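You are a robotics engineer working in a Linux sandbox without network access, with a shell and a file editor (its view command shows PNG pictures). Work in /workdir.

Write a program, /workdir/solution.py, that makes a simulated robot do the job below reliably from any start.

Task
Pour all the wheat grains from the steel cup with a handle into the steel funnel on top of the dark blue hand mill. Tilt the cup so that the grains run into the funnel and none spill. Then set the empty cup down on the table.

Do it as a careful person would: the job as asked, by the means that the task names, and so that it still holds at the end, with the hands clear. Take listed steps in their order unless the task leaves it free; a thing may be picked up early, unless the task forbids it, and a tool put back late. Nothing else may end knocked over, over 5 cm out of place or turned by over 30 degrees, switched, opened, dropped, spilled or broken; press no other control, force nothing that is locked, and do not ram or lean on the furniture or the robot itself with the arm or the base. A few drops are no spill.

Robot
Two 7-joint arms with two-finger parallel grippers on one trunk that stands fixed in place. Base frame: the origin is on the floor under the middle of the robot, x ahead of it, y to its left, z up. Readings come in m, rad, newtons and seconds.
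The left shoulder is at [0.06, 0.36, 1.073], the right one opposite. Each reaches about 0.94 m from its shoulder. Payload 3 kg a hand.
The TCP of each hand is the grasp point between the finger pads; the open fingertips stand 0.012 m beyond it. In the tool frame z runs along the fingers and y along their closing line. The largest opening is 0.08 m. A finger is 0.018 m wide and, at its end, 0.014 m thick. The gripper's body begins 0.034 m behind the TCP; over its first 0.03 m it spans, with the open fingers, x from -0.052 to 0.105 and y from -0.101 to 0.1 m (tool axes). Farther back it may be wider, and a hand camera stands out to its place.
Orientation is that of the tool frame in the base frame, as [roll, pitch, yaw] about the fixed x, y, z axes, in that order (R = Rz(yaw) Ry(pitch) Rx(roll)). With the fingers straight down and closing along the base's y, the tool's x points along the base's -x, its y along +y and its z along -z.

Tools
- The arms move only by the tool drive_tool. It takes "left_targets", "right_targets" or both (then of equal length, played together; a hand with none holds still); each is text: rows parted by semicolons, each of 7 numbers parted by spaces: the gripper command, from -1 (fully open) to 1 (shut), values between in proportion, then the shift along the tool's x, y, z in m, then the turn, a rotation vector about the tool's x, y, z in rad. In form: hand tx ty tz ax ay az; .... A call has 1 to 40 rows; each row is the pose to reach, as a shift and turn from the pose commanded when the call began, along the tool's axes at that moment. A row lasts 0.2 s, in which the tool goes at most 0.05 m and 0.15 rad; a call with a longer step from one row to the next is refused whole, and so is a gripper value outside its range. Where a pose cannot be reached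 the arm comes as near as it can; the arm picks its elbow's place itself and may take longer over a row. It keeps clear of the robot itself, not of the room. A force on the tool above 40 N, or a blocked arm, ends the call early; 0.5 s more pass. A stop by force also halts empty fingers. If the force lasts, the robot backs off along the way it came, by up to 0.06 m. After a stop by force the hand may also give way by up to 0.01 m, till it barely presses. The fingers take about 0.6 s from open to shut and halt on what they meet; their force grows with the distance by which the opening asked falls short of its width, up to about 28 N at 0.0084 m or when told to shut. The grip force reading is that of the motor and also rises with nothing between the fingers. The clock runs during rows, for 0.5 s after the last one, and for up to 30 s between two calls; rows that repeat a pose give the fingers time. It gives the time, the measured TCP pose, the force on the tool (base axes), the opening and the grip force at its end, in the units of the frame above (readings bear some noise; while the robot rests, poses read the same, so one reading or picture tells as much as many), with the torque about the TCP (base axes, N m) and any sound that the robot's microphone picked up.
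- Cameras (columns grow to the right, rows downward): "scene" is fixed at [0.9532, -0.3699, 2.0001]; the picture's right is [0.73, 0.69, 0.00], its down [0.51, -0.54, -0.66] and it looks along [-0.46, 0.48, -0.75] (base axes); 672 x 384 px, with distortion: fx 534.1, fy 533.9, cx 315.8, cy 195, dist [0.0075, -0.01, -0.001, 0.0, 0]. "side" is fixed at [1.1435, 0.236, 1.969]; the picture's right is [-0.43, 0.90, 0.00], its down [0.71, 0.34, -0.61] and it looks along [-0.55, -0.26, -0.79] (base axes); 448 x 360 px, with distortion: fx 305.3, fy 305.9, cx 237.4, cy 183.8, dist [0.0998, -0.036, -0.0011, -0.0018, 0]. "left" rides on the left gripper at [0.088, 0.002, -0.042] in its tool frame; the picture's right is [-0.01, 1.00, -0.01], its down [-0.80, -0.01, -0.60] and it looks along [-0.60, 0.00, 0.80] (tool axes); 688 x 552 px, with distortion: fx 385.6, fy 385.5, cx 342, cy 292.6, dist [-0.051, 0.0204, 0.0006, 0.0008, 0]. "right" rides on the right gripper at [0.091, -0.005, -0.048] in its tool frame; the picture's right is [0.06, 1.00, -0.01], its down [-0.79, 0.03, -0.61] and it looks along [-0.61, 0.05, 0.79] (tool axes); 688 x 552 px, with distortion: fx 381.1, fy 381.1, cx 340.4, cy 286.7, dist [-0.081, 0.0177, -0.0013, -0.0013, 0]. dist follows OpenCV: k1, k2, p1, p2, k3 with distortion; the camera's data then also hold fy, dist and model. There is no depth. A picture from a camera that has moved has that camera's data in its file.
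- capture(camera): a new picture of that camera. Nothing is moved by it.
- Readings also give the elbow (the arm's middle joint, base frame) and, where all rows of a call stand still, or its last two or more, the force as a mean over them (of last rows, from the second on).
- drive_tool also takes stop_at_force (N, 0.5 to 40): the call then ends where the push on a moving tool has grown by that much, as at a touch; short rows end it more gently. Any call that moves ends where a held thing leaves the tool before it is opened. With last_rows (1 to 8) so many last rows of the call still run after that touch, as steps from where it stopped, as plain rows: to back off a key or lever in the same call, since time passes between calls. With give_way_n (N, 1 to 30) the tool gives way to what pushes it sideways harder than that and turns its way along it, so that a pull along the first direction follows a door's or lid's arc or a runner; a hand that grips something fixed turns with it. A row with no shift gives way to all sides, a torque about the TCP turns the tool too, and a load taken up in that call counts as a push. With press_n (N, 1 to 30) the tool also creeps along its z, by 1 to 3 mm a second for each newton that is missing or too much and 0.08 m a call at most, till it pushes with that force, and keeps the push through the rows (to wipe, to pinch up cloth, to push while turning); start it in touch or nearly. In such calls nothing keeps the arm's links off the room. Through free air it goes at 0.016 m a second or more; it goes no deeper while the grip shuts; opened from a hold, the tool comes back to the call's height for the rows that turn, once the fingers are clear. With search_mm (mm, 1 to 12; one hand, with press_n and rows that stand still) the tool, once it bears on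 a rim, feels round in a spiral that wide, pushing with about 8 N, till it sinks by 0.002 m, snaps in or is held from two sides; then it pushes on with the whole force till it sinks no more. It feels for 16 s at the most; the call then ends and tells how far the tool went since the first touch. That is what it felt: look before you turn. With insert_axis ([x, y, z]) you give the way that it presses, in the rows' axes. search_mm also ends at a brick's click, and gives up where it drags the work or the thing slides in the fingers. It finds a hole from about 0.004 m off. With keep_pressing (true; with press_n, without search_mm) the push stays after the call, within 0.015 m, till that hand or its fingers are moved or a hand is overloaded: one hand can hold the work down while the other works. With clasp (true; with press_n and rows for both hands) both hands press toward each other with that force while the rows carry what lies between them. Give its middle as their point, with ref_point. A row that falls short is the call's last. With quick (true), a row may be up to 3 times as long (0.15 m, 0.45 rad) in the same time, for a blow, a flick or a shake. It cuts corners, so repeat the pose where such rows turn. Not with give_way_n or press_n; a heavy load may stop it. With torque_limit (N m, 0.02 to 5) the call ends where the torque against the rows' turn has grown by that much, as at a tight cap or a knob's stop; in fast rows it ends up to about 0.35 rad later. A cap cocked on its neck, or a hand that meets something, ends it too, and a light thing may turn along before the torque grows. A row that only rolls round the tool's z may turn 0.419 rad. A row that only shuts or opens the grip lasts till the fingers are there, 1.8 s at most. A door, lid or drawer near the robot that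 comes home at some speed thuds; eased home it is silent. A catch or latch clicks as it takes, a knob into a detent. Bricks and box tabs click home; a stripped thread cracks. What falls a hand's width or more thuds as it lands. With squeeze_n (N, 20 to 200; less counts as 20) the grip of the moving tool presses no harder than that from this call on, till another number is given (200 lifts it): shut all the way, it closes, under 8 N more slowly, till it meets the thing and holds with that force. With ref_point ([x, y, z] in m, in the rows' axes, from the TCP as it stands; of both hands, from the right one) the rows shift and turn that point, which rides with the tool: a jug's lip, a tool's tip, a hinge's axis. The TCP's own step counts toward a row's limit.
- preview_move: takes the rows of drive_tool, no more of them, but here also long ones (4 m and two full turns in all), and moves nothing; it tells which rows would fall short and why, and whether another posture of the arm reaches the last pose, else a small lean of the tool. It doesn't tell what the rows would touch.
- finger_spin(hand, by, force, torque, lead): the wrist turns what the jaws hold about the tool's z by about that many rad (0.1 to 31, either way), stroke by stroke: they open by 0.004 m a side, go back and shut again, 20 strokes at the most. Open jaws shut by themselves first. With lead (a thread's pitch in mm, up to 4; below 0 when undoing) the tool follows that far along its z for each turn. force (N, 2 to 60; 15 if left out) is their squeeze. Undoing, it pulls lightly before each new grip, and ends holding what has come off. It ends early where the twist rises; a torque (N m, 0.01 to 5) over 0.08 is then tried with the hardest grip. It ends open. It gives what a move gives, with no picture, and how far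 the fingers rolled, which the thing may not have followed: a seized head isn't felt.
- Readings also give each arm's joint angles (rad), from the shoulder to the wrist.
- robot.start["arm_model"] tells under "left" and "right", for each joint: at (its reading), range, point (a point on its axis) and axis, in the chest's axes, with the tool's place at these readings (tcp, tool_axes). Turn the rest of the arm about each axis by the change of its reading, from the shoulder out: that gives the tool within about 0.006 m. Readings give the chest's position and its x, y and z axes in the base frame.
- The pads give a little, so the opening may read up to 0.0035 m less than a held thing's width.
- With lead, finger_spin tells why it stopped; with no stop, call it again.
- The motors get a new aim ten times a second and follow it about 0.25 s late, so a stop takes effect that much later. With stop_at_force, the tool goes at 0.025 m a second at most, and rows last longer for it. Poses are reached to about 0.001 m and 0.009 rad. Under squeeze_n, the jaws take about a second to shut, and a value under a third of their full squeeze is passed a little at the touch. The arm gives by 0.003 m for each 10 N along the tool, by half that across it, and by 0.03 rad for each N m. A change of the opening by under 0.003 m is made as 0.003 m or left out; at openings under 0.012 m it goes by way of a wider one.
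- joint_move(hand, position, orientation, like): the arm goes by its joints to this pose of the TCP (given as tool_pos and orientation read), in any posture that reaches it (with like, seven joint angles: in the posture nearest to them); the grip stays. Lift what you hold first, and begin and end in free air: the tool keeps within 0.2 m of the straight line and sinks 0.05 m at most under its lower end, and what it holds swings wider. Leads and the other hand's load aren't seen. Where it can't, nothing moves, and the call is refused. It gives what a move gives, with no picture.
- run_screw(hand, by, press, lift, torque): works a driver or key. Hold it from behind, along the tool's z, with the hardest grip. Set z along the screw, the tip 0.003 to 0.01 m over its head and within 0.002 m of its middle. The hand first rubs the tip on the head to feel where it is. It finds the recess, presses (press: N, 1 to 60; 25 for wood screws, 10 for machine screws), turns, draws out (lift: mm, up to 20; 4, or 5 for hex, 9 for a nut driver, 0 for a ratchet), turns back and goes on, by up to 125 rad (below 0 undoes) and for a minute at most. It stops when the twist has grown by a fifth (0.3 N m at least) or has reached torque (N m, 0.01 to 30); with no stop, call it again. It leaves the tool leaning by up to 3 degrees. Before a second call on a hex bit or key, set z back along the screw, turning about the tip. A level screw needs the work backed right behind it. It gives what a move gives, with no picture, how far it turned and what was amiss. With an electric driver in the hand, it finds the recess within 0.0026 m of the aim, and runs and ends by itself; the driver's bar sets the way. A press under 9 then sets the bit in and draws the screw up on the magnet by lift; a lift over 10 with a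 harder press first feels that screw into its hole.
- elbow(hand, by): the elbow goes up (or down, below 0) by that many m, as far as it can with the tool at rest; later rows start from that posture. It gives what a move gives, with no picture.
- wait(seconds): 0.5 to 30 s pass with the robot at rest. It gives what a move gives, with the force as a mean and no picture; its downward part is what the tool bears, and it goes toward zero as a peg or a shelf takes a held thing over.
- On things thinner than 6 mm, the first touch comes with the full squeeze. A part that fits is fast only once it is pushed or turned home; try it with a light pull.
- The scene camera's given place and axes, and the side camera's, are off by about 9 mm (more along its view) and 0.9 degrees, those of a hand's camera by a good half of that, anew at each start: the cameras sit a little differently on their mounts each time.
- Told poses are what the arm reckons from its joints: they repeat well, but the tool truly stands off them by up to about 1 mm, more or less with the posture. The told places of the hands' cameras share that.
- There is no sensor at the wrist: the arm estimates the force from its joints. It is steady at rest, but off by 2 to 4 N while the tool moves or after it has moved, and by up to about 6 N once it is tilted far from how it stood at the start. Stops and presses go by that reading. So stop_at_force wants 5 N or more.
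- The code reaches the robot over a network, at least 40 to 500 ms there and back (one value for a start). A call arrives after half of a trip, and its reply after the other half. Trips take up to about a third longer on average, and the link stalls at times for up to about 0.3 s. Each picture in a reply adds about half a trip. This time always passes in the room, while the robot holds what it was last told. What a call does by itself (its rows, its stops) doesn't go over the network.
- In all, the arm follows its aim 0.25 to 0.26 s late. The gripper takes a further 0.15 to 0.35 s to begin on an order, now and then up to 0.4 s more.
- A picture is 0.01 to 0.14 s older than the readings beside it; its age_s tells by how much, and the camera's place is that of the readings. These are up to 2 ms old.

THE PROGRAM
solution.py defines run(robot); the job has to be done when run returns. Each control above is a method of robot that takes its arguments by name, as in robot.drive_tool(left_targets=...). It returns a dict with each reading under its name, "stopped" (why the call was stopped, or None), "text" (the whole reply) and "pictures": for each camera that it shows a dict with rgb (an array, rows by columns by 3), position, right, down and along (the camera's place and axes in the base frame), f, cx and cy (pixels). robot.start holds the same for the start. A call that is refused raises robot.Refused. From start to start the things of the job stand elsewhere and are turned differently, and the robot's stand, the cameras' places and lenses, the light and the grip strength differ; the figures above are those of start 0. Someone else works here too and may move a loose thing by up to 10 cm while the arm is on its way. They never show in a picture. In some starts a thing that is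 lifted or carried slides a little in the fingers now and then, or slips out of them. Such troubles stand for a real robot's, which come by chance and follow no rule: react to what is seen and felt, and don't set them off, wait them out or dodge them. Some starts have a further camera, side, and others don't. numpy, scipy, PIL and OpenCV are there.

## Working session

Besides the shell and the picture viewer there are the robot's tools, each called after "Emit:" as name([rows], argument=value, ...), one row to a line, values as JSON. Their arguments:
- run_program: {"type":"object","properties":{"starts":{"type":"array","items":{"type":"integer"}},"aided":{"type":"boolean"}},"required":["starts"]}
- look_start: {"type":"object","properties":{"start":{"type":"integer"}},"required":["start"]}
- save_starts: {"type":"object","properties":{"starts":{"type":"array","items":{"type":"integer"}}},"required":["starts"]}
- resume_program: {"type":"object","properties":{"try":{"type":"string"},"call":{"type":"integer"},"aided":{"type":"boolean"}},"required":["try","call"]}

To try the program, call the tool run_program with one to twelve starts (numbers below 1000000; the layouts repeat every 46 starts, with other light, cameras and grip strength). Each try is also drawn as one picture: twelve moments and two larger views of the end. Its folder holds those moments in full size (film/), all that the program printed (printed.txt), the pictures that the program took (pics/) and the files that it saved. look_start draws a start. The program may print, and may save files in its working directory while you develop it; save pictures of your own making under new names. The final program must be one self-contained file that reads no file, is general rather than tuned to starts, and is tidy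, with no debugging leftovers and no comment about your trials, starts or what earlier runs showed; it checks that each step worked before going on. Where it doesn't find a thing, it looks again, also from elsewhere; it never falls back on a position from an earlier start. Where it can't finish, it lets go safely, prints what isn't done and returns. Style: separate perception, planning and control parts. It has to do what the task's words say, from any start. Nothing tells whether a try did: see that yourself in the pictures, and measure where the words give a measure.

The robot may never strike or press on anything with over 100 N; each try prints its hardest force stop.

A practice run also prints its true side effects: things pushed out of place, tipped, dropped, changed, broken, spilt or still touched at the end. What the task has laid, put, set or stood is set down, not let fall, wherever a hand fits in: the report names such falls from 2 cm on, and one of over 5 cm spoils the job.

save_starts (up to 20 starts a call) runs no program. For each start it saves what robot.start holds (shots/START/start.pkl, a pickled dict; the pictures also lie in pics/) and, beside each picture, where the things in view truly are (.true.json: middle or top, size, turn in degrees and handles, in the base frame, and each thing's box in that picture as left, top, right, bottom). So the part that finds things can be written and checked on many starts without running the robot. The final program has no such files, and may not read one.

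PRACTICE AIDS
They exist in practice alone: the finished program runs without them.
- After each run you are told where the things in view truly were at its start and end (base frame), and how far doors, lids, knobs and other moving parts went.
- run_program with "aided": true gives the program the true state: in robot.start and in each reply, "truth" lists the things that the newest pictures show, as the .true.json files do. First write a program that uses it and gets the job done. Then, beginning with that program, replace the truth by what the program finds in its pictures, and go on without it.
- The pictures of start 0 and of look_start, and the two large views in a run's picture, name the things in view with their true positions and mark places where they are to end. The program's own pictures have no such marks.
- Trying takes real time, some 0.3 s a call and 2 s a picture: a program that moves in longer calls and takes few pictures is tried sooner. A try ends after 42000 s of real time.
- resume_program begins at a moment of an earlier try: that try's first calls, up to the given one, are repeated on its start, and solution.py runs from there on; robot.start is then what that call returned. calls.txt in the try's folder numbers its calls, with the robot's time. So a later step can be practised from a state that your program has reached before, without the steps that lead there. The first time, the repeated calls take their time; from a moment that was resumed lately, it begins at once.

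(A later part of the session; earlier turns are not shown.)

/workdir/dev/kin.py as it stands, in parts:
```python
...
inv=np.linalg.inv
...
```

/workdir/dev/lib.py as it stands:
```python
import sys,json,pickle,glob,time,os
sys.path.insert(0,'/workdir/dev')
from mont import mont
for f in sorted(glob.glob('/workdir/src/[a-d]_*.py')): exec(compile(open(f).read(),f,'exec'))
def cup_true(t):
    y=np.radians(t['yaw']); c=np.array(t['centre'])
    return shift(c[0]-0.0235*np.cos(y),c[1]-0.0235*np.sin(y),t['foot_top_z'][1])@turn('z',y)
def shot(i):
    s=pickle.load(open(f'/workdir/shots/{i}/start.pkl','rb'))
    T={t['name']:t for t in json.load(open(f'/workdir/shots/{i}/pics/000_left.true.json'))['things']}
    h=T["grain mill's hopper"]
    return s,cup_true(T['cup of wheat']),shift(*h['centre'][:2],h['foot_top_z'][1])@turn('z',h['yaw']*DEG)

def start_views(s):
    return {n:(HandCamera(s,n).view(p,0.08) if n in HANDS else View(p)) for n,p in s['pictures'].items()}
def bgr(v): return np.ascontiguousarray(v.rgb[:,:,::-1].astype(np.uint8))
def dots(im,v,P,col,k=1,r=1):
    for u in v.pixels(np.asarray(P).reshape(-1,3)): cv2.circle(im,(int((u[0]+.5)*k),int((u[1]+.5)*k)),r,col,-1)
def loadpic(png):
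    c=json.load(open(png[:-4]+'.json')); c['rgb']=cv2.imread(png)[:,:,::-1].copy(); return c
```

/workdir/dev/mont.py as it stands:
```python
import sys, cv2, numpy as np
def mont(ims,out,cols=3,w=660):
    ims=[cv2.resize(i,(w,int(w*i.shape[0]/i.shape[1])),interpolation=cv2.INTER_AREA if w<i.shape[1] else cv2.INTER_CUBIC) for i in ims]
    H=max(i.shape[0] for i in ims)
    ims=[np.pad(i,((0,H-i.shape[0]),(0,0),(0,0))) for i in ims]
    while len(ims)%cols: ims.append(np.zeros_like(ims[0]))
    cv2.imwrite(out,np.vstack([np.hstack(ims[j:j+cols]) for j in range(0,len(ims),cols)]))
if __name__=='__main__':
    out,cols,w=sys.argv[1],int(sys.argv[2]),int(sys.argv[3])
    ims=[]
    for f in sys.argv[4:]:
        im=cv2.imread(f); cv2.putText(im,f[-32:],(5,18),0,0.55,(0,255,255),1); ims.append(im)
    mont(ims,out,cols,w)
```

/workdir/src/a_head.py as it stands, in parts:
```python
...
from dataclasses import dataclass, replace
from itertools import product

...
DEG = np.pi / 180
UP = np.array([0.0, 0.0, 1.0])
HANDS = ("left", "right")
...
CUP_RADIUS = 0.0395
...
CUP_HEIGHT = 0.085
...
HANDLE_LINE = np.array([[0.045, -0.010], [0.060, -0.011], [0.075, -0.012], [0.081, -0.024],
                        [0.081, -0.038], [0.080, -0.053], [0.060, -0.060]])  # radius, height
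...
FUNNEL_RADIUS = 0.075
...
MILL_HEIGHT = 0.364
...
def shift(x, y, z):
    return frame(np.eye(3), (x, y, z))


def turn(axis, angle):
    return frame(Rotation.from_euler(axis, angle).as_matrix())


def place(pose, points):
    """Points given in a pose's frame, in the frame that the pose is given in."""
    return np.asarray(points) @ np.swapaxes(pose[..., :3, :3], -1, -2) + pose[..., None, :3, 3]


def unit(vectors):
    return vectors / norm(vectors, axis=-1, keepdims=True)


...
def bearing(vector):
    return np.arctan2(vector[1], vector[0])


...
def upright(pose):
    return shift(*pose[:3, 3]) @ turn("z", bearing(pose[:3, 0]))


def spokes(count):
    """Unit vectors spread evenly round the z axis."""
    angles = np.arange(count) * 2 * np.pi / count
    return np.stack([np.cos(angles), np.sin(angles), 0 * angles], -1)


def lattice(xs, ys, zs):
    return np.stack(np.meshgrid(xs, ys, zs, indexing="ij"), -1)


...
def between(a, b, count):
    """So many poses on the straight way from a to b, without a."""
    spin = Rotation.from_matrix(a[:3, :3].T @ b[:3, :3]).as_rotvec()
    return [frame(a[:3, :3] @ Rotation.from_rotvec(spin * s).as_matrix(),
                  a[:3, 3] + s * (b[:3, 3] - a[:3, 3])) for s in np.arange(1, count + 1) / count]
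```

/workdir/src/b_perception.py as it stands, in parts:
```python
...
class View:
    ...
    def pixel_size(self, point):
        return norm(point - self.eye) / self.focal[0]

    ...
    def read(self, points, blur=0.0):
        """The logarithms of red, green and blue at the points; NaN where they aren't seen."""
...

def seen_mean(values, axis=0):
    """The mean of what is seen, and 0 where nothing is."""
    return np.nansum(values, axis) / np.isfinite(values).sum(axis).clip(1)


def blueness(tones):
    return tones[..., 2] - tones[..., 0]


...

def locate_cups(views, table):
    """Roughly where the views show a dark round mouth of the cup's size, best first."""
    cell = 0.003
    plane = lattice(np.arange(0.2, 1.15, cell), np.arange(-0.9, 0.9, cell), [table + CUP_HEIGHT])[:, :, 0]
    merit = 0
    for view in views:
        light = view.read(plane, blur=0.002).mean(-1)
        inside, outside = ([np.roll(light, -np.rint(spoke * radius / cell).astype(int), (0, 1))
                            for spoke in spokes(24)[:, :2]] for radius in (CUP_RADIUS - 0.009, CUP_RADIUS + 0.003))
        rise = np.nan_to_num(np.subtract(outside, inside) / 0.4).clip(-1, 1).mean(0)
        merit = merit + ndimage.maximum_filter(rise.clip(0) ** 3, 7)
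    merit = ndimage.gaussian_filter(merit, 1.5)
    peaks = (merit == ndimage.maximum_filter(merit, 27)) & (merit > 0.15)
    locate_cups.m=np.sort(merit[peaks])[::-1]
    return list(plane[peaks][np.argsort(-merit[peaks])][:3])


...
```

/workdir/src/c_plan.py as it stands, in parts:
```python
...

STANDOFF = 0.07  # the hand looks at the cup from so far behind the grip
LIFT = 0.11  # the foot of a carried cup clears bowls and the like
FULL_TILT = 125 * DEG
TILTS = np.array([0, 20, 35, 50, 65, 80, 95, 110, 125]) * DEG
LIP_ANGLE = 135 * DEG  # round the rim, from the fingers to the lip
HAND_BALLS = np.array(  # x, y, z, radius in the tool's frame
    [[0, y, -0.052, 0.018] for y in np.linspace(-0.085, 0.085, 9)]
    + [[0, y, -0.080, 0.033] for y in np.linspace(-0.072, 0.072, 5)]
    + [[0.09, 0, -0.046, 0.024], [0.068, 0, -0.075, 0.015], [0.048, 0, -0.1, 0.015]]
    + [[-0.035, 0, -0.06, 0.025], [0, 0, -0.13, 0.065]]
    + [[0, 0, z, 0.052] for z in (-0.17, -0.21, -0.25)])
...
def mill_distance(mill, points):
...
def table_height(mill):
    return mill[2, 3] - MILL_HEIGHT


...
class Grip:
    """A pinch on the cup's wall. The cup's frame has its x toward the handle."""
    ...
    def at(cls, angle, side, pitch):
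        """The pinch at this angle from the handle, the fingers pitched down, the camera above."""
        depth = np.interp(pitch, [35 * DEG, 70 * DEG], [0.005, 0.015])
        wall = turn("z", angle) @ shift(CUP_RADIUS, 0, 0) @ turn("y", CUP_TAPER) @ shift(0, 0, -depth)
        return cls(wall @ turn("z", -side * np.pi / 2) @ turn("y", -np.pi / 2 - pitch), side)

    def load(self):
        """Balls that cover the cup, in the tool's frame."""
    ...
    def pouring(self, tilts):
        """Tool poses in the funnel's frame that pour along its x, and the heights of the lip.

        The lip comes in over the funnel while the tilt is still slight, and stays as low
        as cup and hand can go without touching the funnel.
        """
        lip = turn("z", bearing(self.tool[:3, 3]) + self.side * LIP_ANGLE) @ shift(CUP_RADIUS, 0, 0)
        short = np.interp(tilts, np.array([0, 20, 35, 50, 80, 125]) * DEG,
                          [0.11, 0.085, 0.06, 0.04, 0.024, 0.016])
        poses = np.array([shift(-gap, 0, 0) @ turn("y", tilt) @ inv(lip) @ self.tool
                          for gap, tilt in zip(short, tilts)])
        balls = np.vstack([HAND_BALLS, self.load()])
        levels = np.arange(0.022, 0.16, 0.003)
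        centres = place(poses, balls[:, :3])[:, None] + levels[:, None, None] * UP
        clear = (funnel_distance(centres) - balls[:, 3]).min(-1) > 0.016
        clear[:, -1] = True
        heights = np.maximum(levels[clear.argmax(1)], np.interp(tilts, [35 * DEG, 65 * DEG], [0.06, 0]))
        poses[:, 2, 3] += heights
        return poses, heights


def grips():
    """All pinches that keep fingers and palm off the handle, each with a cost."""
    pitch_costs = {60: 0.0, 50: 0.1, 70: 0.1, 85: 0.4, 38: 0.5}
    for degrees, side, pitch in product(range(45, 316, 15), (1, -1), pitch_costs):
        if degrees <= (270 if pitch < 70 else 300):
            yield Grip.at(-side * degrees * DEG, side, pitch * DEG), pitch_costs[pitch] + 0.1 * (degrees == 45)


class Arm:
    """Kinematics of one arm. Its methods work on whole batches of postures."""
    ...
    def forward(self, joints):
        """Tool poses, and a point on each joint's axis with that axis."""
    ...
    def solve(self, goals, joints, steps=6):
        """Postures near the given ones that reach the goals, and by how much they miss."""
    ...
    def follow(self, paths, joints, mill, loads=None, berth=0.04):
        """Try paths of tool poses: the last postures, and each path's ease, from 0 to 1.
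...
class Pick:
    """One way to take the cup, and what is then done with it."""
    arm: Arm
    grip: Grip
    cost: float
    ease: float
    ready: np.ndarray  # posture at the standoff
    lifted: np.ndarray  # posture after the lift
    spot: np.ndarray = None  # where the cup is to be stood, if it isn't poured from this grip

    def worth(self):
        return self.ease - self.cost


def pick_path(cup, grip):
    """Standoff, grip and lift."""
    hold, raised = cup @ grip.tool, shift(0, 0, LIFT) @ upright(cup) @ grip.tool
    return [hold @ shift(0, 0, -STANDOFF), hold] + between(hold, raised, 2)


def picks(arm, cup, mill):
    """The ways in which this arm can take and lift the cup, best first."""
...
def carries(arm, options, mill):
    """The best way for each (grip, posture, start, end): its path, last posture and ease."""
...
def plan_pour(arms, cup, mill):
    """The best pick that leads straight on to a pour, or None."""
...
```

View /workdir/viz/m.png

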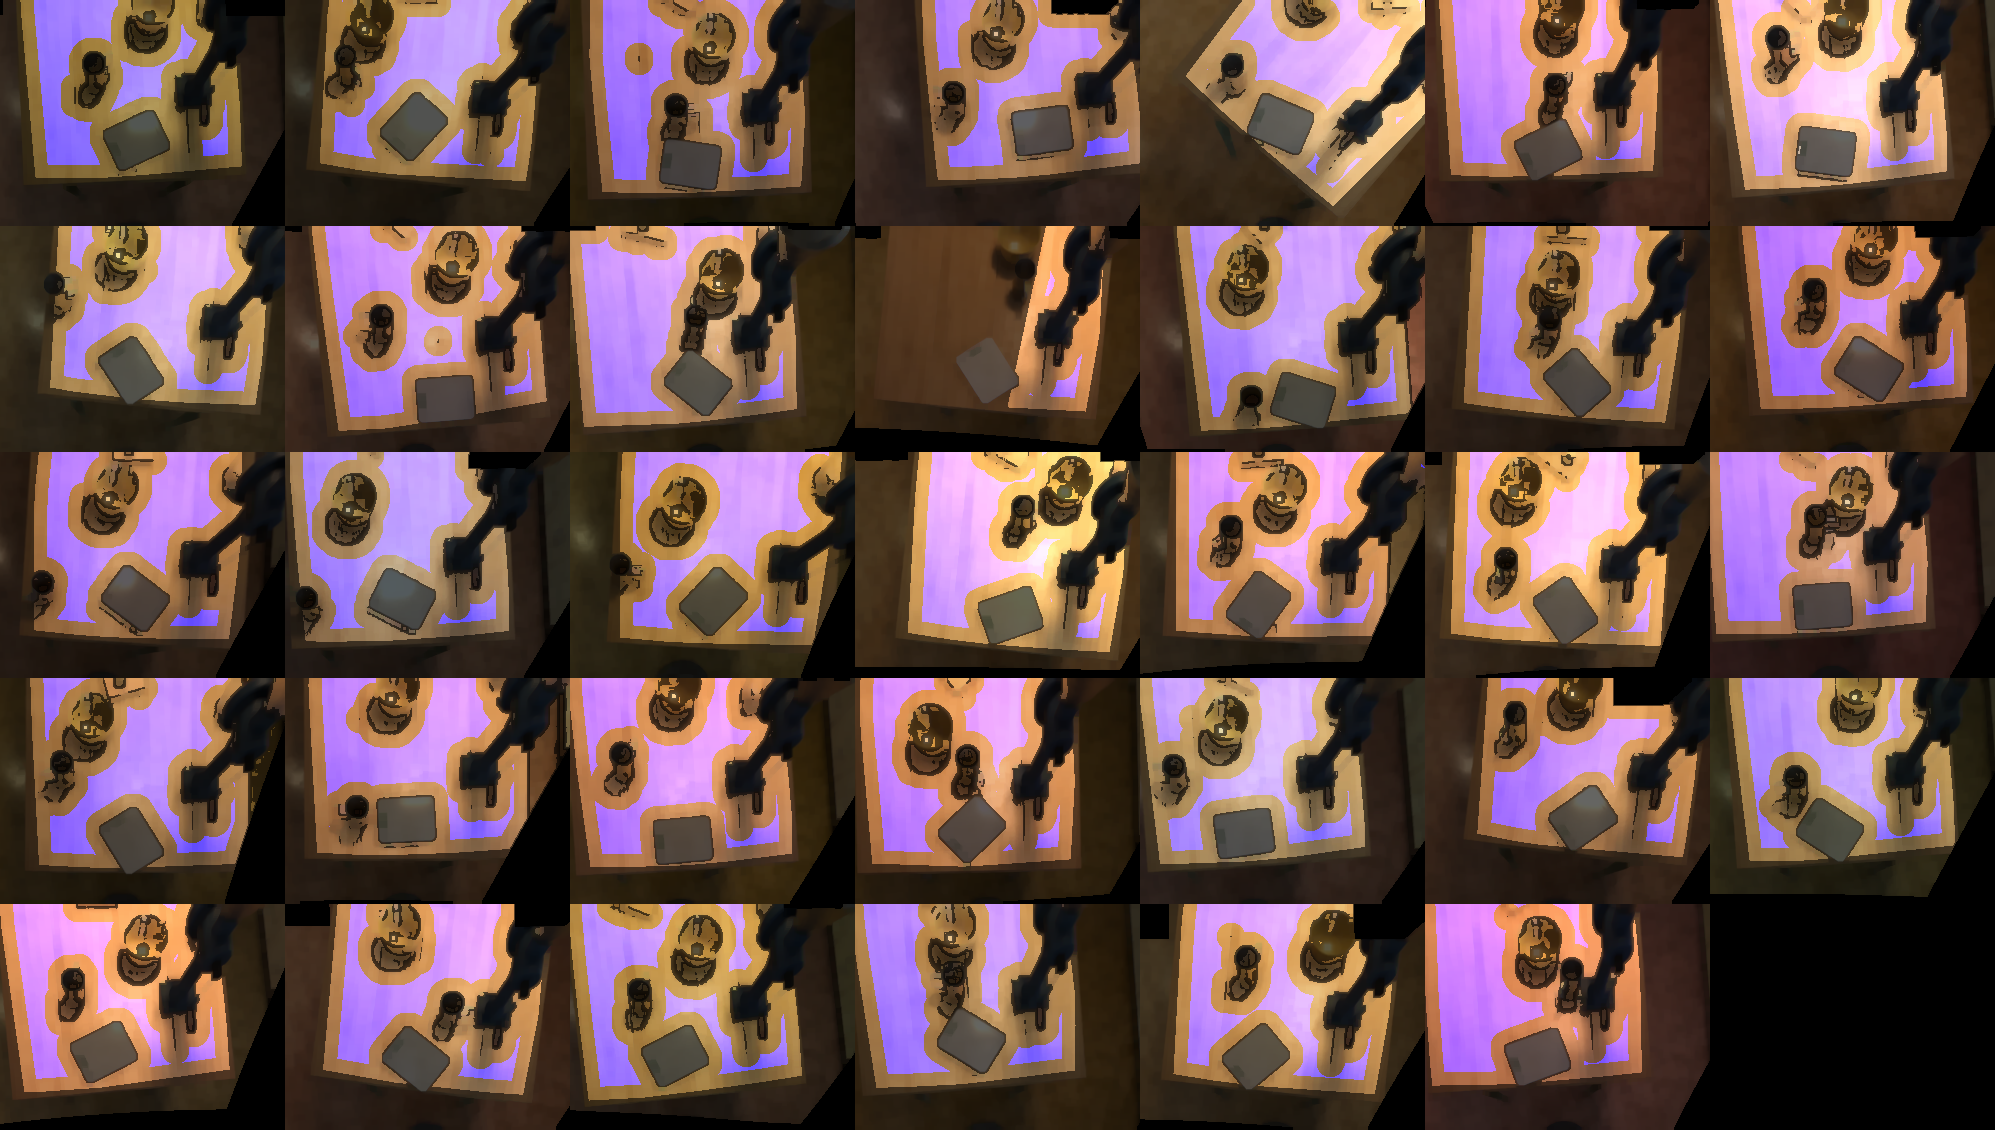

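```bash
cd /workdir && python3 - <<'E'
p='/workdir/src/b_perception.py'
s=open(p).read()
s=s[:s.index('def locate_cups')]+'''def ring_merit(tone, inner, outer):
    """For each cell of a top view: how surely the tone rises between two radii round it, up to 1."""
    first, second = (np.array([np.roll(tone, -np.rint(spoke * radius).astype(int), (0, 1))
                               for spoke in spokes(24)[:, :2]]) for radius in (inner, outer))
    return np.tanh(np.nan_to_num(second - first) / 0.3).mean(0)


def locate_cups(views, table):
    """Roughly where the views show a dark round mouth of the cup's size, best first."""
    cell = 0.003
    plane = lattice(np.arange(0.2, 1.15, cell), np.arange(-0.9, 0.9, cell), [table + CUP_HEIGHT])[:, :, 0]
    merit = 0
    for view in views:
        light = view.read(plane, blur=0.002).mean(-1)
        rise = ring_merit(light, (CUP_RADIUS - 0.009) / cell, (CUP_RADIUS + 0.003) / cell)
        merit = merit + ndimage.maximum_filter(rise.clip(0) ** 3, 7)
    merit = ndimage.gaussian_filter(merit, 1.5)
    peaks = (merit == ndimage.maximum_filter(merit, 27)) & (merit > 0.4)
    return list(plane[peaks][np.argsort(-merit[peaks])][:2])


@dataclass
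class Rim:
    """A round edge, across which the blue in a picture rises (+1) or falls (-1) outward."""
    radius: float
    sense: int

    def find(self, view, near, reach):
        """The middle of this rim, lying level within reach of a point, or None."""
        cell = self.radius / 24
        span = np.arange(-reach - self.radius, reach + self.radius, cell)
        heights = np.arange(-0.04, 0.04, 0.04 * norm(near - view.eye))
        planes = np.moveaxis(near + lattice(span, span, heights), 2, 0)
        merit = np.array([ring_merit(self.sense * blue, 22.5, 25)
                          for blue in view.read(planes, blur=0.6 * cell)[..., 2]])
        guess = shift(*planes.reshape(-1, 3)[merit.argmax()])
        pose, arc, _ = self.fit(view, lambda offset: shift(*offset) @ guess, [0.1, 0.1, 0.1])
        return pose[:3, 3] if arc > 0.55 else None

    def trace(self, view, pose, reach):
        """Points on the clearest edge within reach of the rim, and the share of the rim in sight."""
        radii = self.radius + np.linspace(-reach, reach, 41)
        points = place(pose, spokes(120)[:, None] * radii[:, None])
        blue = self.sense * view.read(points, blur=reach / 12)[..., 2]
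        rise = np.nan_to_num(blue[:, 8:] - blue[:, :-8])
        in_sight = np.isfinite(blue).all(1)
        return points[np.arange(120), rise.argmax(1) + 4][in_sight & (rise.max(1) > 0.1)], in_sight.mean()

    def fit(self, view, model, leeway):
        """Fit the pose model(unknowns) to the picture; leeway is how large each unknown may be.

        Also gives the share of the rim that lies on an edge, and the share that is in sight.
        """
        unknowns = np.zeros(len(leeway))
        tolerance = max(self.radius / 80, 0.6 * view.pixel_size(model(unknowns)[:3, 3]))

        def misses(trial, points):
            eye, *local = place(inv(model(trial)), [view.eye, *points])
            rays = np.reshape(local, (-1, 3)) - eye
            return (norm(eye[:2] - rays[:, :2] * eye[2] / rays[:, 2:], axis=1) - self.radius) / tolerance

        for reach in self.radius * np.array([0.12, 0.06, 0.05]):
            points, in_sight = self.trace(view, model(unknowns), reach)
            unknowns = least_squares(lambda trial: np.r_[misses(trial, points), trial / leeway],
                                     unknowns, loss="cauchy", x_scale=leeway).x
        return model(unknowns), np.sum(np.abs(misses(unknowns, points)) < 1.5) / 120, in_sight


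CUP_RIM = Rim(CUP_RADIUS - 0.0015, +1)
FUNNEL_RIM = Rim(FUNNEL_RADIUS, -1)


def cup_pose(view, middle):
    """The frame of the standing cup, turned to where a steel rod sticks out of it, or None."""
    poses = np.array([shift(*middle) @ turn("z", yaw) for yaw in np.arange(360) * DEG])
    rod = lattice(np.linspace(0.047, 0.078, 10), np.arange(-0.012, 0.0121, 0.002), [HANDLE_LINE[1, 1]])
    tones = view.read(place(poses, rod.reshape(-1, 3)), blur=0.0007).reshape(360, 10, 13, 3)
    grey = blueness(tones)
    greyer = grey[..., 4:9].mean(-1) - np.maximum(grey[..., :2].mean(-1), grey[..., -2:].mean(-1))
    glint = np.ptp(tones[..., 3:10, 0], axis=-1)
    merit = np.nan_to_num(greyer.clip(0, 0.6) + glint.clip(0, 0.8)).mean(1)
    return poses[merit.argmax()] if merit.max() > 0.45 else None


def cup_in_hand(view, tool, held):
    """The cup's pose in the tool's frame, where it may have slid from held; None if it isn't seen."""
    def slid(x, y, z, lean, swing):
        return shift(x, y, z) @ turn("yx", [swing, lean])

    guesses = np.array([slid(x, 0, z, 0, swing) @ held for x, z, swing in product(
        np.linspace(-0.01, 0.01, 11), np.linspace(-0.01, 0.01, 11), np.linspace(-30, 30, 21) * DEG)])
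    inner, outer = (view.read(place(tool @ guesses, spokes(48) * (CUP_RIM.radius + step)), blur=0.001)[..., 2]
                    for step in (-0.002, 0.0015))
    guess = guesses[np.tanh(np.nan_to_num(outer - inner) / 0.6).mean(1).argmax()]
    pose, arc, in_sight = CUP_RIM.fit(view, lambda unknowns: tool @ slid(*unknowns) @ guess,
                                      [0.01, 0.0005, 0.01, 2 * DEG, 10 * DEG])
    return inv(tool) @ pose if arc > max(0.2, 0.7 * in_sight) else None


def holds_grain(view, cup):
    return False


def table_edges(view, mill):
    """Long straight steps in the table's plane, square to the mill, as (outward direction, distance)."""
    distances = np.arange(0.1, 0.9, 0.004)
    lines = lattice(distances, np.arange(-0.8, 0.8, 0.02), [-MILL_HEIGHT])[:, :, 0]
    for quarter in range(4):
        frames = [mill @ turn("z", (90 * quarter + skew) * DEG) for skew in range(-7, 8)]
        tones = view.read(np.array([place(axes, lines) for axes in frames]))
        tones = ndimage.grey_closing(np.nan_to_num(tones), (1, 5, 1, 1)) + 0 * tones  # closes the seams
        step = np.tanh(np.nan_to_num(tones[:, 4:] - tones[:, :-4]) / 0.2)
        merit = np.abs(ndimage.uniform_filter1d(step, 31, 2, mode="constant")).max((2, 3))
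        for skew, line in np.argwhere((merit > 0.72) & (merit == ndimage.maximum_filter(merit, (29, 21)))):
            yield frames[skew][:2, 0], distances[line]


def bare_table(view, mill):
    """Points on the table top, and how far the plain, bare wood reaches round each."""
    cell = 0.004
    top = lattice(np.arange(0.2, 1.1, cell), np.arange(-0.8, 0.8, cell), [table_height(mill)])[:, :, 0]
    from_mill = top[..., :2] - mill[:2, 3]
    tones = ndimage.grey_closing(np.nan_to_num(view.read(top)), (5, 5, 1))
    tones = ndimage.grey_opening(tones, (5, 5, 1))
    plain = (ndimage.morphological_gradient(tones, (3, 3, 1)).max(-1) < 0.16) & (tones[..., 0] > 0)
    for outward, distance in table_edges(view, mill):
        plain &= from_mill @ outward < distance - 0.01
    wood = np.median(blueness(tones)[plain & (norm(from_mill, axis=-1) < 0.4)])
    plain &= np.abs(blueness(tones) - wood) < 0.35
    return top.reshape(-1, 3), cell * ndimage.distance_transform_edt(plain).ravel()


'''
s=s.replace('''def seen_mean(values, axis=0):
    """The mean of what is seen, and 0 where nothing is."""
    return np.nansum(values, axis) / np.isfinite(values).sum(axis).clip(1)


''','')
open(p,'w').write(s)

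p='/workdir/src/c_plan.py'
s=open(p).read()
s=s.replace('''STANDOFF = 0.07  # the hand looks at the cup from so far behind the grip
''','''HOVER = 0.19  # the straight approach begins so far behind the grip
STANDOFF = 0.07  # the hand looks at the cup from so far behind the grip
''')
s=s.replace('''+ [[-0.035, 0, -0.06, 0.025], [0, 0, -0.13, 0.065]]''','''+ [[0, 0, -0.012, 0.024], [-0.035, 0, -0.06, 0.025], [0, 0, -0.13, 0.065]]''')
s=s.replace('''    pitch_costs = {60: 0.0, 50: 0.1, 70: 0.1, 85: 0.4, 38: 0.5}''','''    pitch_costs = {60: 0.0, 50: 0.05, 70: 0.1, 82: 0.4, 42: 0.4}''')
s=s.replace('''pitch_costs[pitch] + 0.1 * (degrees == 45)''','''pitch_costs[pitch] + 0.1 * ((degrees - 165) / 120) ** 4''')
s=s.replace('''    """Standoff, grip and lift."""
    hold, raised = cup @ grip.tool, shift(0, 0, LIFT) @ upright(cup) @ grip.tool
    return [hold @ shift(0, 0, -STANDOFF), hold] + between(hold, raised, 2)
''','''    """Approach, grip and lift."""
    hold = cup @ grip.tool
    return ([hold @ shift(0, 0, -back) for back in (HOVER, STANDOFF, 0)]
            + between(hold, shift(0, 0, LIFT) @ hold, 2))
''')
s=s.replace("# posture at the standoff","# posture where the approach begins")
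s+='''def free_spots(arms, cup, mill, table):
    """Lists of poses for the cup, one for each bare spot that both arms are likely to reach."""
    points, margins = table
    reach = np.max([norm(points[:, :2] - arm.shoulder[:2], axis=1) for arm in arms], 0)
    crowding = (0.18 - mill_distance(mill, points + CUP_HEIGHT * UP)).clip(0)
    merit = margins.clip(0, 0.085) - 0.5 * (reach - 0.7).clip(0) - 0.6 * crowding
    beyond_mill = place(inv(mill), points)[:, 1] * (inv(mill) @ cup)[1, 3] < 0
    usable = (margins > CUP_RADIUS + 0.015) & ~beyond_mill
    while usable.any():
        spot = points[usable][merit[usable].argmax()]
        usable &= norm(points - spot, axis=1) > 0.06
        poses = [shift(*spot + CUP_HEIGHT * UP) @ turn("z", yaw) for yaw in np.arange(0, 1800, 150) * DEG]
        tips = [place(pose, [HANDLE_LINE[:, 0].max(), 0, -CUP_HEIGHT]) for pose in poses]
        yield [pose for pose, tip in zip(poses, tips) if margins[norm(points - tip, axis=1).argmin()] > 0.015]


def best_moves(options, cup, spots, mill):
    """For each spot, the best of one arm's picks that stands the cup there."""
    arm, pairs = options[0].arm, list(product(spots, options))
    downs = np.array([pick_path(spot, pick.grip)[::-1] for spot, pick in pairs])
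    _, joints, ease = carries(arm, [(pick.grip, pick.lifted, pick_path(cup, pick.grip)[-1], down[0])
                                    for (_, pick), down in zip(pairs, downs)], mill)
    ease = np.minimum(ease, arm.follow(downs, joints, mill)[1])
    moves = [replace(pick, spot=spot, ease=min(pick.ease, end_ease), cost=pick.cost + 0.03 * norm(end - pick.lifted))
             for (spot, pick), end, end_ease in zip(pairs, joints, ease)]
    best = [max(moves[i:i + len(options)], key=Pick.worth) for i in range(0, len(moves), len(options))]
    return [move for move in best if move.ease > 0]


def plan_relay(arms, cup, mill, table):
    """The best pick that stands the cup where it is easily poured from, or None."""
    pourer = min(arms, key=lambda arm: norm(arm.shoulder - mill[:3, 3]))
    options = max((picks(arm, cup, mill)[:24] for arm in arms), key=lambda found: sum(pick.ease for pick in found))
    found = []
    for spots in islice(filter(None, free_spots(arms, cup, mill, table)), 5 if options else 0):
        for move in sorted(best_moves(options, cup, spots, mill), key=lambda move: -round(move.worth(), 1)):
            pour = plan_pour([pourer], move.spot, mill)
            if pour:
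                found.append(replace(move, cost=move.cost / 2 + 1 - pour.worth()))
                if pour.worth() > 0.9 and move.ease > 0.8 * options[0].ease:
                    return found[-1]
    return max(found, key=Pick.worth, default=None)


def rest_posture(arm, glance=0.0):
    """High up before the shoulder, out of the other arm's way, with the table in view."""
    outward = np.sign(arm.shoulder[1])
    pose = shift(*arm.shoulder + [0.26, 0.09 * outward, 0.38]) @ turn("yz", [np.pi, (glance - 35 * DEG) * outward])
    return arm.solve(pose[None], arm.zero[None], 30)[0][0]


def viewpoints(arm, joints, mount, target, distance, mill):
    """Postures from which the hand's camera sees a point from above, each from another side."""
    sight = place(mount, [0, 0, distance])[0]
    poses = np.array([shift(*target) @ turn("yz", [-np.pi / 2 - pitch, heading]) @ shift(*-sight)
                      for pitch in np.array([20, 35, 53, 71, 86]) * DEG for heading in np.arange(0, 360, 20) * DEG])
    postures, ease = arm.follow(poses[:, None], arm.postures(poses), mill, berth=0.08)
    eyes = (poses @ mount)[:, :3, 3]
    sightlines = target + np.linspace(0.3, 1, 8)[:, None] * (eyes - target)[:, None]
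    usable = (ease > 0.2) & (mill_distance(mill, sightlines).min(1) > 0.04)
    merit = ease + 2 * unit(eyes - target)[:, 2] - 0.1 * norm(postures - joints, axis=1)
    while usable.any():
        best = np.where(usable, merit, -np.inf).argmax()
        usable &= norm(eyes - eyes[best], axis=1) > 0.06
        yield postures[best]


def routes(arm, start, goal, mill):
    """Ways between two postures that keep clear of mill and table, shortest first."""
    count = 400
    detours = np.linspace(0, 0.7, count)[:, None] * np.random.default_rng(0).normal(size=(count, 7))
    vias = np.clip((start + goal) / 2 + detours, arm.low + 0.1, arm.high - 0.1)
    ways = np.concatenate([np.linspace(start, vias, 10, False, axis=1), np.linspace(vias, goal, 11, axis=1)], 1)
    room = arm.room(ways.reshape(-1, 7), mill).reshape(count, -1)
    height = arm.forward(ways.reshape(-1, 7))[0][:, 2, 3].reshape(count, -1) - table_height(mill)
    clear = ((room.min(1) > min(0.07, 0.8 * room[0, 0], 0.8 * room[0, -1]) - 0.002)
             & (height.min(1) > min(0.27, height[0, 0], height[0, -1]) - 0.02))
    for i in np.flatnonzero(clear):
        length = np.abs(np.diff(ways[i], axis=0)).sum(0).max()
        stride = 20 if i == 0 and length < 1 else 10 if length < 2 else 5
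        yield ways[i, stride::stride]


'''
open(p,'w').write(s)
E
sed -i 's/^from itertools import product/from itertools import islice, product/' src/a_head.py
cat > dev/t_plan.py <<'E'
from lib import *
def desc(p): return '-' if p is None else '%s ease %.2f cost %.2f side %d pitch %d ang %d'%(p.arm.name[0],p.ease,p.cost,p.grip.side,round(np.arcsin(-p.grip.tool[2,2])/DEG),round(-p.grip.side*bearing(p.grip.tool[:3,3])/DEG)%360)
if __name__=='__main__':
  for i in map(int,sys.argv[1:]):
    s,cup,mill=shot(i); arms=[Arm(s,h) for h in HANDS]
    p=plan_pour(arms,cup,mill); print(i,cup[:2,3].round(2),desc(p),end=' ')
    if p is None or p.worth()<0.7:
        t=time.time(); r=plan_relay(arms,cup,mill,bare_table(start_views(s)['left'],mill)); t=time.time()-t
        print('| RELAY',desc(r),'%.0fs'%t,end=' ')
        if r: print(r.spot[:2,3].round(2),round(bearing(r.spot[:3,0])/DEG),'|',desc(plan_pour(arms,r.spot,mill)),end='')
    print(flush=True)
E
export OMP_NUM_THREADS=1 OPENBLAS_NUM_THREADS=1; python3 dev/t_plan.py $(seq 0 16) > /tmp/a.txt & python3 dev/t_plan.py $(seq 17 33) > /tmp/b.txt; wait; cat /tmp/a.txt /tmp/b.txt
```

```text
0 [0.78 0.23] r ease 0.38 cost 0.41 side -1 pitch 42 ang 195 | RELAY l ease 0.97 cost 0.41 side 1 pitch 60 ang 120 24s [0.72 0.11] -90 | r ease 1.00 cost 0.40 side -1 pitch 42 ang 210
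1 [0.8  0.37] - | RELAY l ease 0.97 cost 0.12 side 1 pitch 60 ang 240 2s [0.46 0.  ] 0 | r ease 0.97 cost 0.04 side -1 pitch 60 ang 75
2 [0.62 0.18] r ease 1.00 cost 0.01 side -1 pitch 60 ang 195 
3 [0.67 0.21] r ease 1.00 cost 0.09 side -1 pitch 50 ang 75 
4 [0.75 0.23] r ease 0.74 cost 0.11 side 1 pitch 50 ang 60 | RELAY l ease 0.97 cost 0.08 side 1 pitch 60 ang 195 3s [ 0.78 -0.  ] 0 | r ease 0.97 cost 0.04 side -1 pitch 60 ang 75
5 [0.69 0.1 ] - | RELAY l ease 0.97 cost 0.12 side -1 pitch 60 ang 195 3s [0.48 0.34] 90 | r ease 1.00 cost 0.09 side -1 pitch 50 ang 75
6 [0.85 0.32] - | RELAY l ease 0.97 cost 0.12 side -1 pitch 60 ang 150 2s [0.66 0.06] 0 | r ease 1.00 cost 0.09 side -1 pitch 50 ang 75
7 [0.78 0.38] - | RELAY l ease 0.97 cost 0.05 side -1 pitch 60 ang 195 3s [ 0.63 -0.05] -120 | r ease 0.97 cost 0.01 side -1 pitch 60 ang 195
8 [0.67 0.23] r ease 0.97 cost 0.04 side -1 pitch 60 ang 75 
9 [0.67 0.12] r ease 1.00 cost 0.09 side -1 pitch 50 ang 75 
10 [ 0.84 -0.04] - | RELAY l ease 1.00 cost 0.16 side -1 pitch 50 ang 240 2s [0.45 0.22] 0 | r ease 0.97 cost 0.04 side -1 pitch 60 ang 255
11 [0.39 0.17] r ease 0.97 cost 0.01 side -1 pitch 60 ang 210 
12 [0.67 0.12] r ease 0.93 cost 0.18 side 1 pitch 69 ang 225 
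13 [0.76 0.19] - | RELAY l ease 1.00 cost 0.14 side -1 pitch 50 ang 255 3s [0.46 0.2 ] 0 | r ease 0.97 cost 0.04 side -1 pitch 60 ang 255
14 [0.53 0.44] r ease 0.27 cost 0.50 side -1 pitch 42 ang 45 | RELAY l ease 0.97 cost 0.12 side -1 pitch 60 ang 120 2s [0.7  0.02] 0 | r ease 1.00 cost 0.09 side -1 pitch 50 ang 75
15 [0.47 0.51] - | RELAY l ease 0.97 cost 0.08 side -1 pitch 60 ang 165 2s [0.4  0.01] 0 | r ease 0.97 cost 0.04 side -1 pitch 60 ang 75
16 [0.6  0.41] - | RELAY l ease 0.97 cost 0.10 side 1 pitch 60 ang 240 3s [0.43 0.25] 0 | r ease 0.96 cost 0.03 side -1 pitch 60 ang 240
17 [ 0.81 -0.03] r ease -0.06 cost 0.31 side 1 pitch 69 ang 90 | RELAY l ease 1.00 cost 0.12 side -1 pitch 50 ang 180 3s [0.44 0.21] 0 | r ease 0.96 cost 0.03 side -1 pitch 60 ang 240
18 [0.74 0.25] - | RELAY l ease 0.97 cost 0.12 side 1 pitch 60 ang 150 3s [0.65 0.02] 30 | r ease 0.97 cost 0.07 side -1 pitch 60 ang 60
19 [0.63 0.29] r ease 0.29 cost 0.18 side 1 pitch 69 ang 225 | RELAY l ease 0.97 cost 0.10 side -1 pitch 60 ang 210 2s [0.43 0.24] 0 | r ease 0.97 cost 0.04 side -1 pitch 60 ang 255
20 [0.77 0.19] r ease 0.09 cost 0.05 side -1 pitch 50 ang 210 | RELAY l ease 0.97 cost 0.23 side 1 pitch 60 ang 105 20s [0.64 0.05] -120 | r ease 0.83 cost 0.05 side -1 pitch 50 ang 210
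21 [0.7  0.36] - | RELAY l ease 0.97 cost 0.10 side 1 pitch 60 ang 120 3s [0.66 0.03] 0 | r ease 0.97 cost 0.04 side -1 pitch 60 ang 75
22 [0.54 0.32] r ease 1.00 cost 0.09 side -1 pitch 50 ang 75 
23 [0.73 0.4 ] - | RELAY l ease 0.97 cost 0.07 side 1 pitch 60 ang 150 3s [0.64 0.12] -90 | r ease 1.00 cost 0.06 side -1 pitch 50 ang 195
24 [0.71 0.16] r ease 0.73 cost 0.07 side -1 pitch 50 ang 240 | RELAY l ease 0.97 cost 0.11 side -1 pitch 60 ang 225 2s [0.4  0.04] -60 | r ease 0.97 cost 0.04 side -1 pitch 60 ang 75
25 [0.69 0.46] - | RELAY l ease 0.97 cost 0.10 side -1 pitch 60 ang 120 4s [0.66 0.12] -120 | r ease 1.00 cost 0.05 side -1 pitch 50 ang 210
26 [0.86 0.25] - | RELAY l ease 0.97 cost 0.13 side 1 pitch 60 ang 210 3s [0.53 0.21] 0 | r ease 0.97 cost 0.04 side -1 pitch 60 ang 75
27 [0.64 0.26] r ease 0.88 cost 0.15 side -1 pitch 50 ang 45 
28 [0.74 0.31] - | RELAY l ease 1.00 cost 0.20 side 1 pitch 50 ang 135 23s [ 0.46 -0.03] -120 | r ease 0.89 cost 0.05 side -1 pitch 50 ang 210
29 [ 0.66 -0.03] r ease 0.77 cost 0.24 side -1 pitch 50 ang 180 | RELAY l ease 0.97 cost 0.10 side -1 pitch 60 ang 165 3s [0.69 0.09] 0 | r ease 0.97 cost 0.04 side -1 pitch 60 ang 75
30 [0.7  0.32] r ease -0.14 cost 0.59 side -1 pitch 42 ang 180 | RELAY l ease 0.97 cost 0.11 side -1 pitch 60 ang 195 2s [0.42 0.03] 0 | r ease 1.00 cost 0.09 side -1 pitch 50 ang 75
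31 [0.73 0.22] r ease 0.67 cost 0.15 side -1 pitch 50 ang 45 | RELAY l ease 0.97 cost 0.40 side 1 pitch 60 ang 150 24s [0.44 0.3 ] -90 | r ease 0.70 cost 0.06 side -1 pitch 50 ang 225
32 [0.8  0.19] - | RELAY l ease 0.97 cost 0.08 side -1 pitch 60 ang 165 3s [0.65 0.02] -30 | r ease 0.97 cost 0.04 side -1 pitch 60 ang 75
33 [0.77 0.04] - | RELAY l ease 0.77 cost 0.69 side -1 pitch 50 ang 270 18s [ 0.46 -0.02] -120 | r ease 0.80 cost 0.40 side -1 pitch 42 ang 210
```

```bash
cd /workdir && python3 - <<'E'
p='/workdir/src/c_plan.py'
s=open(p).read()
s=s.replace('''        poses = np.array([shift(-gap, 0, 0) @ turn("y", tilt) @ inv(lip) @ self.tool
                          for gap, tilt in zip(short, tilts)])''','''        swings = -self.side * np.interp(tilts, [0, 80 * DEG], [SWING, 0])
        poses = np.array([turn("z", swing) @ shift(-gap, 0, 0) @ turn("y", tilt) @ inv(lip) @ self.tool
                          for swing, gap, tilt in zip(swings, short, tilts)])''')
s=s.replace('''LIP_ANGLE = 135''','''SWING = 70 * DEG  # the cup goes so far round the funnel as it tilts, which spares the wrist
LIP_ANGLE = 135''')
open(p,'w').write(s)
E
cat > dev/t_swing.py <<'E'
import lib
from lib import *
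S=[shot(i) for i in (0,3,4,9,16,20,27,33)]
G=[Grip.at(-sd*200*DEG,sd,p*DEG) for sd in(-1,1) for p in (50,60,70)]
for sw in (0,40,70,100,130):
    lib.SWING=sw*DEG
    for h in HANDS:
        out=[]
        for s,cup,mill in S:
            arm=Arm(s,h)
            frames = np.array([mill @ turn("z", heading) for heading in np.arange(0, 360, 15) * DEG])
            paths = np.concatenate([frames[:, None] @ grip.pouring(TILTS)[0] for grip in G])
            _, ease = arm.follow(paths, arm.postures(paths[:, 0]), mill, berth=0.016)
            out.append(''.join('%x'%min(15,n) for n in (ease.reshape(len(G),-1)>0.7).sum(1)))
        print(sw,h[0],out)
for p in (42,50,60,70,82):
    print(p,{a:int(1000*Grip.at(a*DEG,-1,p*DEG).pouring(TILTS[-4:-1])[1].max()) for a in range(45,301,15)},(1000*Grip.at(200*DEG,-1,p*DEG).pouring(TILTS)[1]).round())
E
python3 dev/t_swing.py
```

```text
0 l ['000000', '000000', '000000', '000000', '000000', '000000', '000000', '000000']
0 r ['000000', '200000', '789123', '331000', '565012', '100000', '200000', '000000']
40 l ['000000', '000000', '000000', '000000', '000000', '000000', '000000', '000000']
40 r ['200000', '420000', '778000', '553000', '776000', '100000', '200000', '000000']
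70 l ['000000', '000000', '000000', '000000', '000000', '000000', '000000', '000000']
70 r ['200000', '420000', '455100', '544000', '555000', '200000', '300000', '000000']
100 l ['000000', '000000', '000000', '000000', '000000', '000000', '000000', '000000']
100 r ['100000', '310000', '443111', '322000', '543100', '000000', '300000', '000000']
130 l ['000000', '000000', '000000', '000000', '000000', '000000', '000000', '000000']
130 r ['000000', '100000', '333001', '200000', '321000', '000000', '100000', '000000']
42 {45: 22, 60: 22, 75: 30, 90: 48, 105: 63, 120: 72, 135: 75, 150: 72, 165: 63, 180: 48, 195: 30, 210: 22, 225: 22, 240: 22, 255: 22, 270: 22, 285: 22, 300: 22} [60. 60. 60. 46. 34. 22. 22. 22. 37.]
50 {45: 22, 60: 22, 75: 30, 90: 48, 105: 63, 120: 72, 135: 75, 150: 72, 165: 63, 180: 48, 195: 30, 210: 22, 225: 22, 240: 22, 255: 22, 270: 22, 285: 22, 300: 22} [60. 60. 60. 46. 34. 22. 22. 22. 46.]
60 {45: 30, 60: 30, 75: 30, 90: 48, 105: 63, 120: 72, 135: 75, 150: 72, 165: 63, 180: 48, 195: 30, 210: 30, 225: 30, 240: 30, 255: 30, 270: 30, 285: 30, 300: 30} [60. 60. 60. 46. 34. 22. 22. 31. 52.]
70 {45: 36, 60: 36, 75: 36, 90: 48, 105: 63, 120: 72, 135: 75, 150: 72, 165: 63, 180: 48, 195: 36, 210: 36, 225: 36, 240: 36, 255: 36, 270: 36, 285: 36, 300: 36} [60. 60. 60. 46. 34. 22. 22. 37. 55.]
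82 {45: 48, 60: 48, 75: 48, 90: 48, 105: 63, 120: 72, 135: 75, 150: 72, 165: 63, 180: 48, 195: 48, 210: 48, 225: 48, 240: 48, 255: 48, 270: 48, 285: 48, 300: 48} [60. 60. 60. 46. 34. 22. 31. 49. 67.]
```

```bash
cd /workdir && cat > dev/t_swing.py <<'E'
import lib
from lib import *
lib.SWING=0
for i in (33,27):
  s,cup,mill=shot(i); arm=Arm(s,'right')
  for sd,p in((-1,50),(-1,60),(1,50)):
    grip=Grip.at(-sd*220*DEG,sd,p*DEG); print(i,sd,p,'heading -180..170')
    for t,P in zip(TILTS,grip.pouring(TILTS)[0]):
        G=np.array([shift(*mill[:3,3])@turn('z',h)@P for h in np.arange(-180,180,10)*DEG])
        q,e=arm.follow(G[:,None],arm.postures(G),mill,berth=0.016)
        lim=np.minimum(q-arm.low,arm.high-q).argmin(1)
        print('%3d'%round(t/DEG),''.join('.' if v<0 else str(min(9,int(v*10))) for v in e),' ',''.join(str(v+1) for v in lim))
E
python3 dev/t_swing.py
```

```text
33 -1 50 heading -180..170
  0 ............599999412699992.........   223333227444444777777777744443322222
 20 ............2999982...269...........   555244244444444477777777444443333324
 35 .............79999620...............   544444444444444447777744444443244224
 50 ............0221....................   444444444444444444444444444444222444
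 65 .....35788762.......................   444444444444444444444444444444244444
 80 9999999999995......................5   444444444444444444444444444444444444
 95 9999999999996....................599   444666664444444444444444444444444444
110 9999999999998...................5999   446666664444444444444444444444444444
125 9999679999998...................9999   777555557444444444444444444444444447
33 -1 60 heading -180..170
  0 .............999994..279996.........   423333424444444477777777744444333332
 20 .............399994...167...........   555244444444444477777777444444424222
 35 ...............35653................   444444444444444444444444444442244244
 50 ....................................   444444444444444444444444444444444444
 65 .2578999862.........................   444444444444444444444444434444444444
 80 999999999996.....................599   444444444444444444444444444444444444
 95 999999999999....................7999   446666644444444444444444444444444444
110 999999999999...................39999   777656644444444444444444444444444444
125 9981.59999993..................89999   777755557444444444444444444444444477
33 1 50 heading -180..170
  0 ...............9999999997..0........   333333222244324444444447777774444443
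 20 .................9999999951.........   443333333342244444444477777774444444
 35 ...................18999983.........   444444444444334444444444777774444444
 50 ..........................1.........   444444442424444244444444444774444444
 65 1.............................258764   444444444444424444444444444477774444
 80 9999992........................25999   444444444442244433244334444447777774
 95 99999999.........................399   666444444444444444444444444447777776
110 799999999........................999   666644444444344444244444444447777766
125 3699999995........................34   555554444444444444444444444447777775
27 -1 50 heading -180..170
  0 ...........999999955599999..........   223322224444447777777777744443342242
 20 ...........9999994...1599...........   554244444444447777777777444444334322
 35 ..........299999961...1.............   444444444444444777777774444442222222
 50 ........58999999960.................   444444444444444444444444444444224444
 65 .58999999999994.....................   444444444444444444444444434444444444
 80 99999999999995...................799   444444444444444444444444444444444444
 95 9999999999999..................29999   446666664444444444444444444444444444
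110 9999999999999..................99999   766666664444444444444444444444444447
125 9996699999999.................399999   777555557444444444444444444444444777
27 -1 60 heading -180..170
  0 ...........0999998222799996.........   433332424444444777777777744444333344
 20 ...........0999995....499...........   554444444444444777777777444442442444
 35 ...........179999840................   444444444444444477777744444444444444
 50 .......03556540.....................   444444444444444444444444444444444444
 65 9999999999994....................069   444444444444444444444444444444444444
 80 9999999999994..................59999   446666444444444444444444444444444444
 95 9999999999995.................499999   466666644444444444444444444444444444
110 9999999999995.................999999   777556774444444444444444444444444777
125 981.199999996.................999999   777555557444444444444444424444447777
27 1 50 heading -180..170
  0 ..............99999999993...1.......   333334222244444444444447777774444433
 20 ...............89999999960..0.......   443333333444444444444777777774444444
 35 .................299999984...2......   444244444444444444444477777777444444
 50 ......................58840..1560...   444444442244444344444444777777744444
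 65 9961.....................0....379999   444444444424422444444444477777777444
 80 99999991.......................27999   444444444442434433443444447777777774
 95 999999996........................399   666444444442444444444444444777777776
110 9999999993........................28   666444444444444444444444444777777666
125 0999999997.......................283   555555444444444424444444444777777775
```

```bash
cd /workdir && python3 - <<'E'
p='/workdir/src/c_plan.py'
s=open(p).read()
a=s.index('        short = np.interp'); b=s.index('        balls = np.vstack([HAND_BALLS, self.load()])')
s=s[:a]+'''        aheads = np.interp(tilts, np.array([0, 50, 80, 125]) * DEG, [0.11, 0.055, -0.02, -0.014])
        swings = -self.side * np.interp(tilts, [0, 65 * DEG], [SWING, 0])
        poses = np.array([shift(ahead, 0, 0) @ turn("yz", [tilt, swing]) @ inv(lip) @ self.tool
                          for ahead, tilt, swing in zip(aheads, tilts, swings)])
'''+s[b:]
s=s.replace('''heights = np.maximum(levels[clear.argmax(1)], np.interp(tilts, [35 * DEG, 65 * DEG], [0.06, 0]))''','''heights = levels[clear.argmax(1)] + np.interp(tilts, [0, 65 * DEG], [0.015, 0])''')
open(p,'w').write(s)
E
cat > dev/t_swing.py <<'E'
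import lib
from lib import *
S=[shot(i) for i in (0,3,4,9,16,20,27,33)]
G=[Grip.at(-sd*220*DEG,sd,p*DEG) for sd in(-1,1) for p in (50,60,70)]
for sw in (50,70,90,110,130):
    lib.SWING=sw*DEG
    for h in HANDS:
        out=[]
        for s,cup,mill in S:
            arm=Arm(s,h)
            frames = np.array([mill @ turn("z", heading) for heading in np.arange(0, 360, 15) * DEG])
            paths = np.concatenate([frames[:, None] @ grip.pouring(TILTS)[0] for grip in G])
            _, ease = arm.follow(paths, arm.postures(paths[:, 0]), mill, berth=0.016)
            out.append(''.join('%x'%min(15,n) for n in (ease.reshape(len(G),-1)>0.7).sum(1)))
        print(sw,h[0],out)
print((G[1].pouring(TILTS)[1]*1000).round())
E
python3 dev/t_swing.py
```

```text
50 l ['000000', '000000', '000000', '000000', '000000', '000000', '000000', '000000']
50 r ['200000', '430000', '655322', '443100', '655211', '100000', '410000', '000000']
70 l ['000000', '000000', '000000', '000000', '000000', '000000', '000000', '000000']
70 r ['200000', '331000', '654432', '422011', '654322', '200000', '320000', '000000']
90 l ['000000', '000000', '000000', '000000', '000000', '000000', '000000', '000000']
90 r ['120000', '321000', '654233', '422001', '554222', '100000', '220000', '100000']
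110 l ['000000', '000000', '000000', '000000', '000000', '000000', '000000', '000000']
110 r ['110000', '221000', '555334', '312100', '444222', '000000', '210000', '000000']
130 l ['000000', '000000', '000000', '000000', '000000', '000000', '000000', '000000']
130 r ['100000', '310000', '544223', '322000', '443111', '000000', '110000', '000000']
[ 37. 104.  92.  73.  49.  22.  22.  31.  49.]
```

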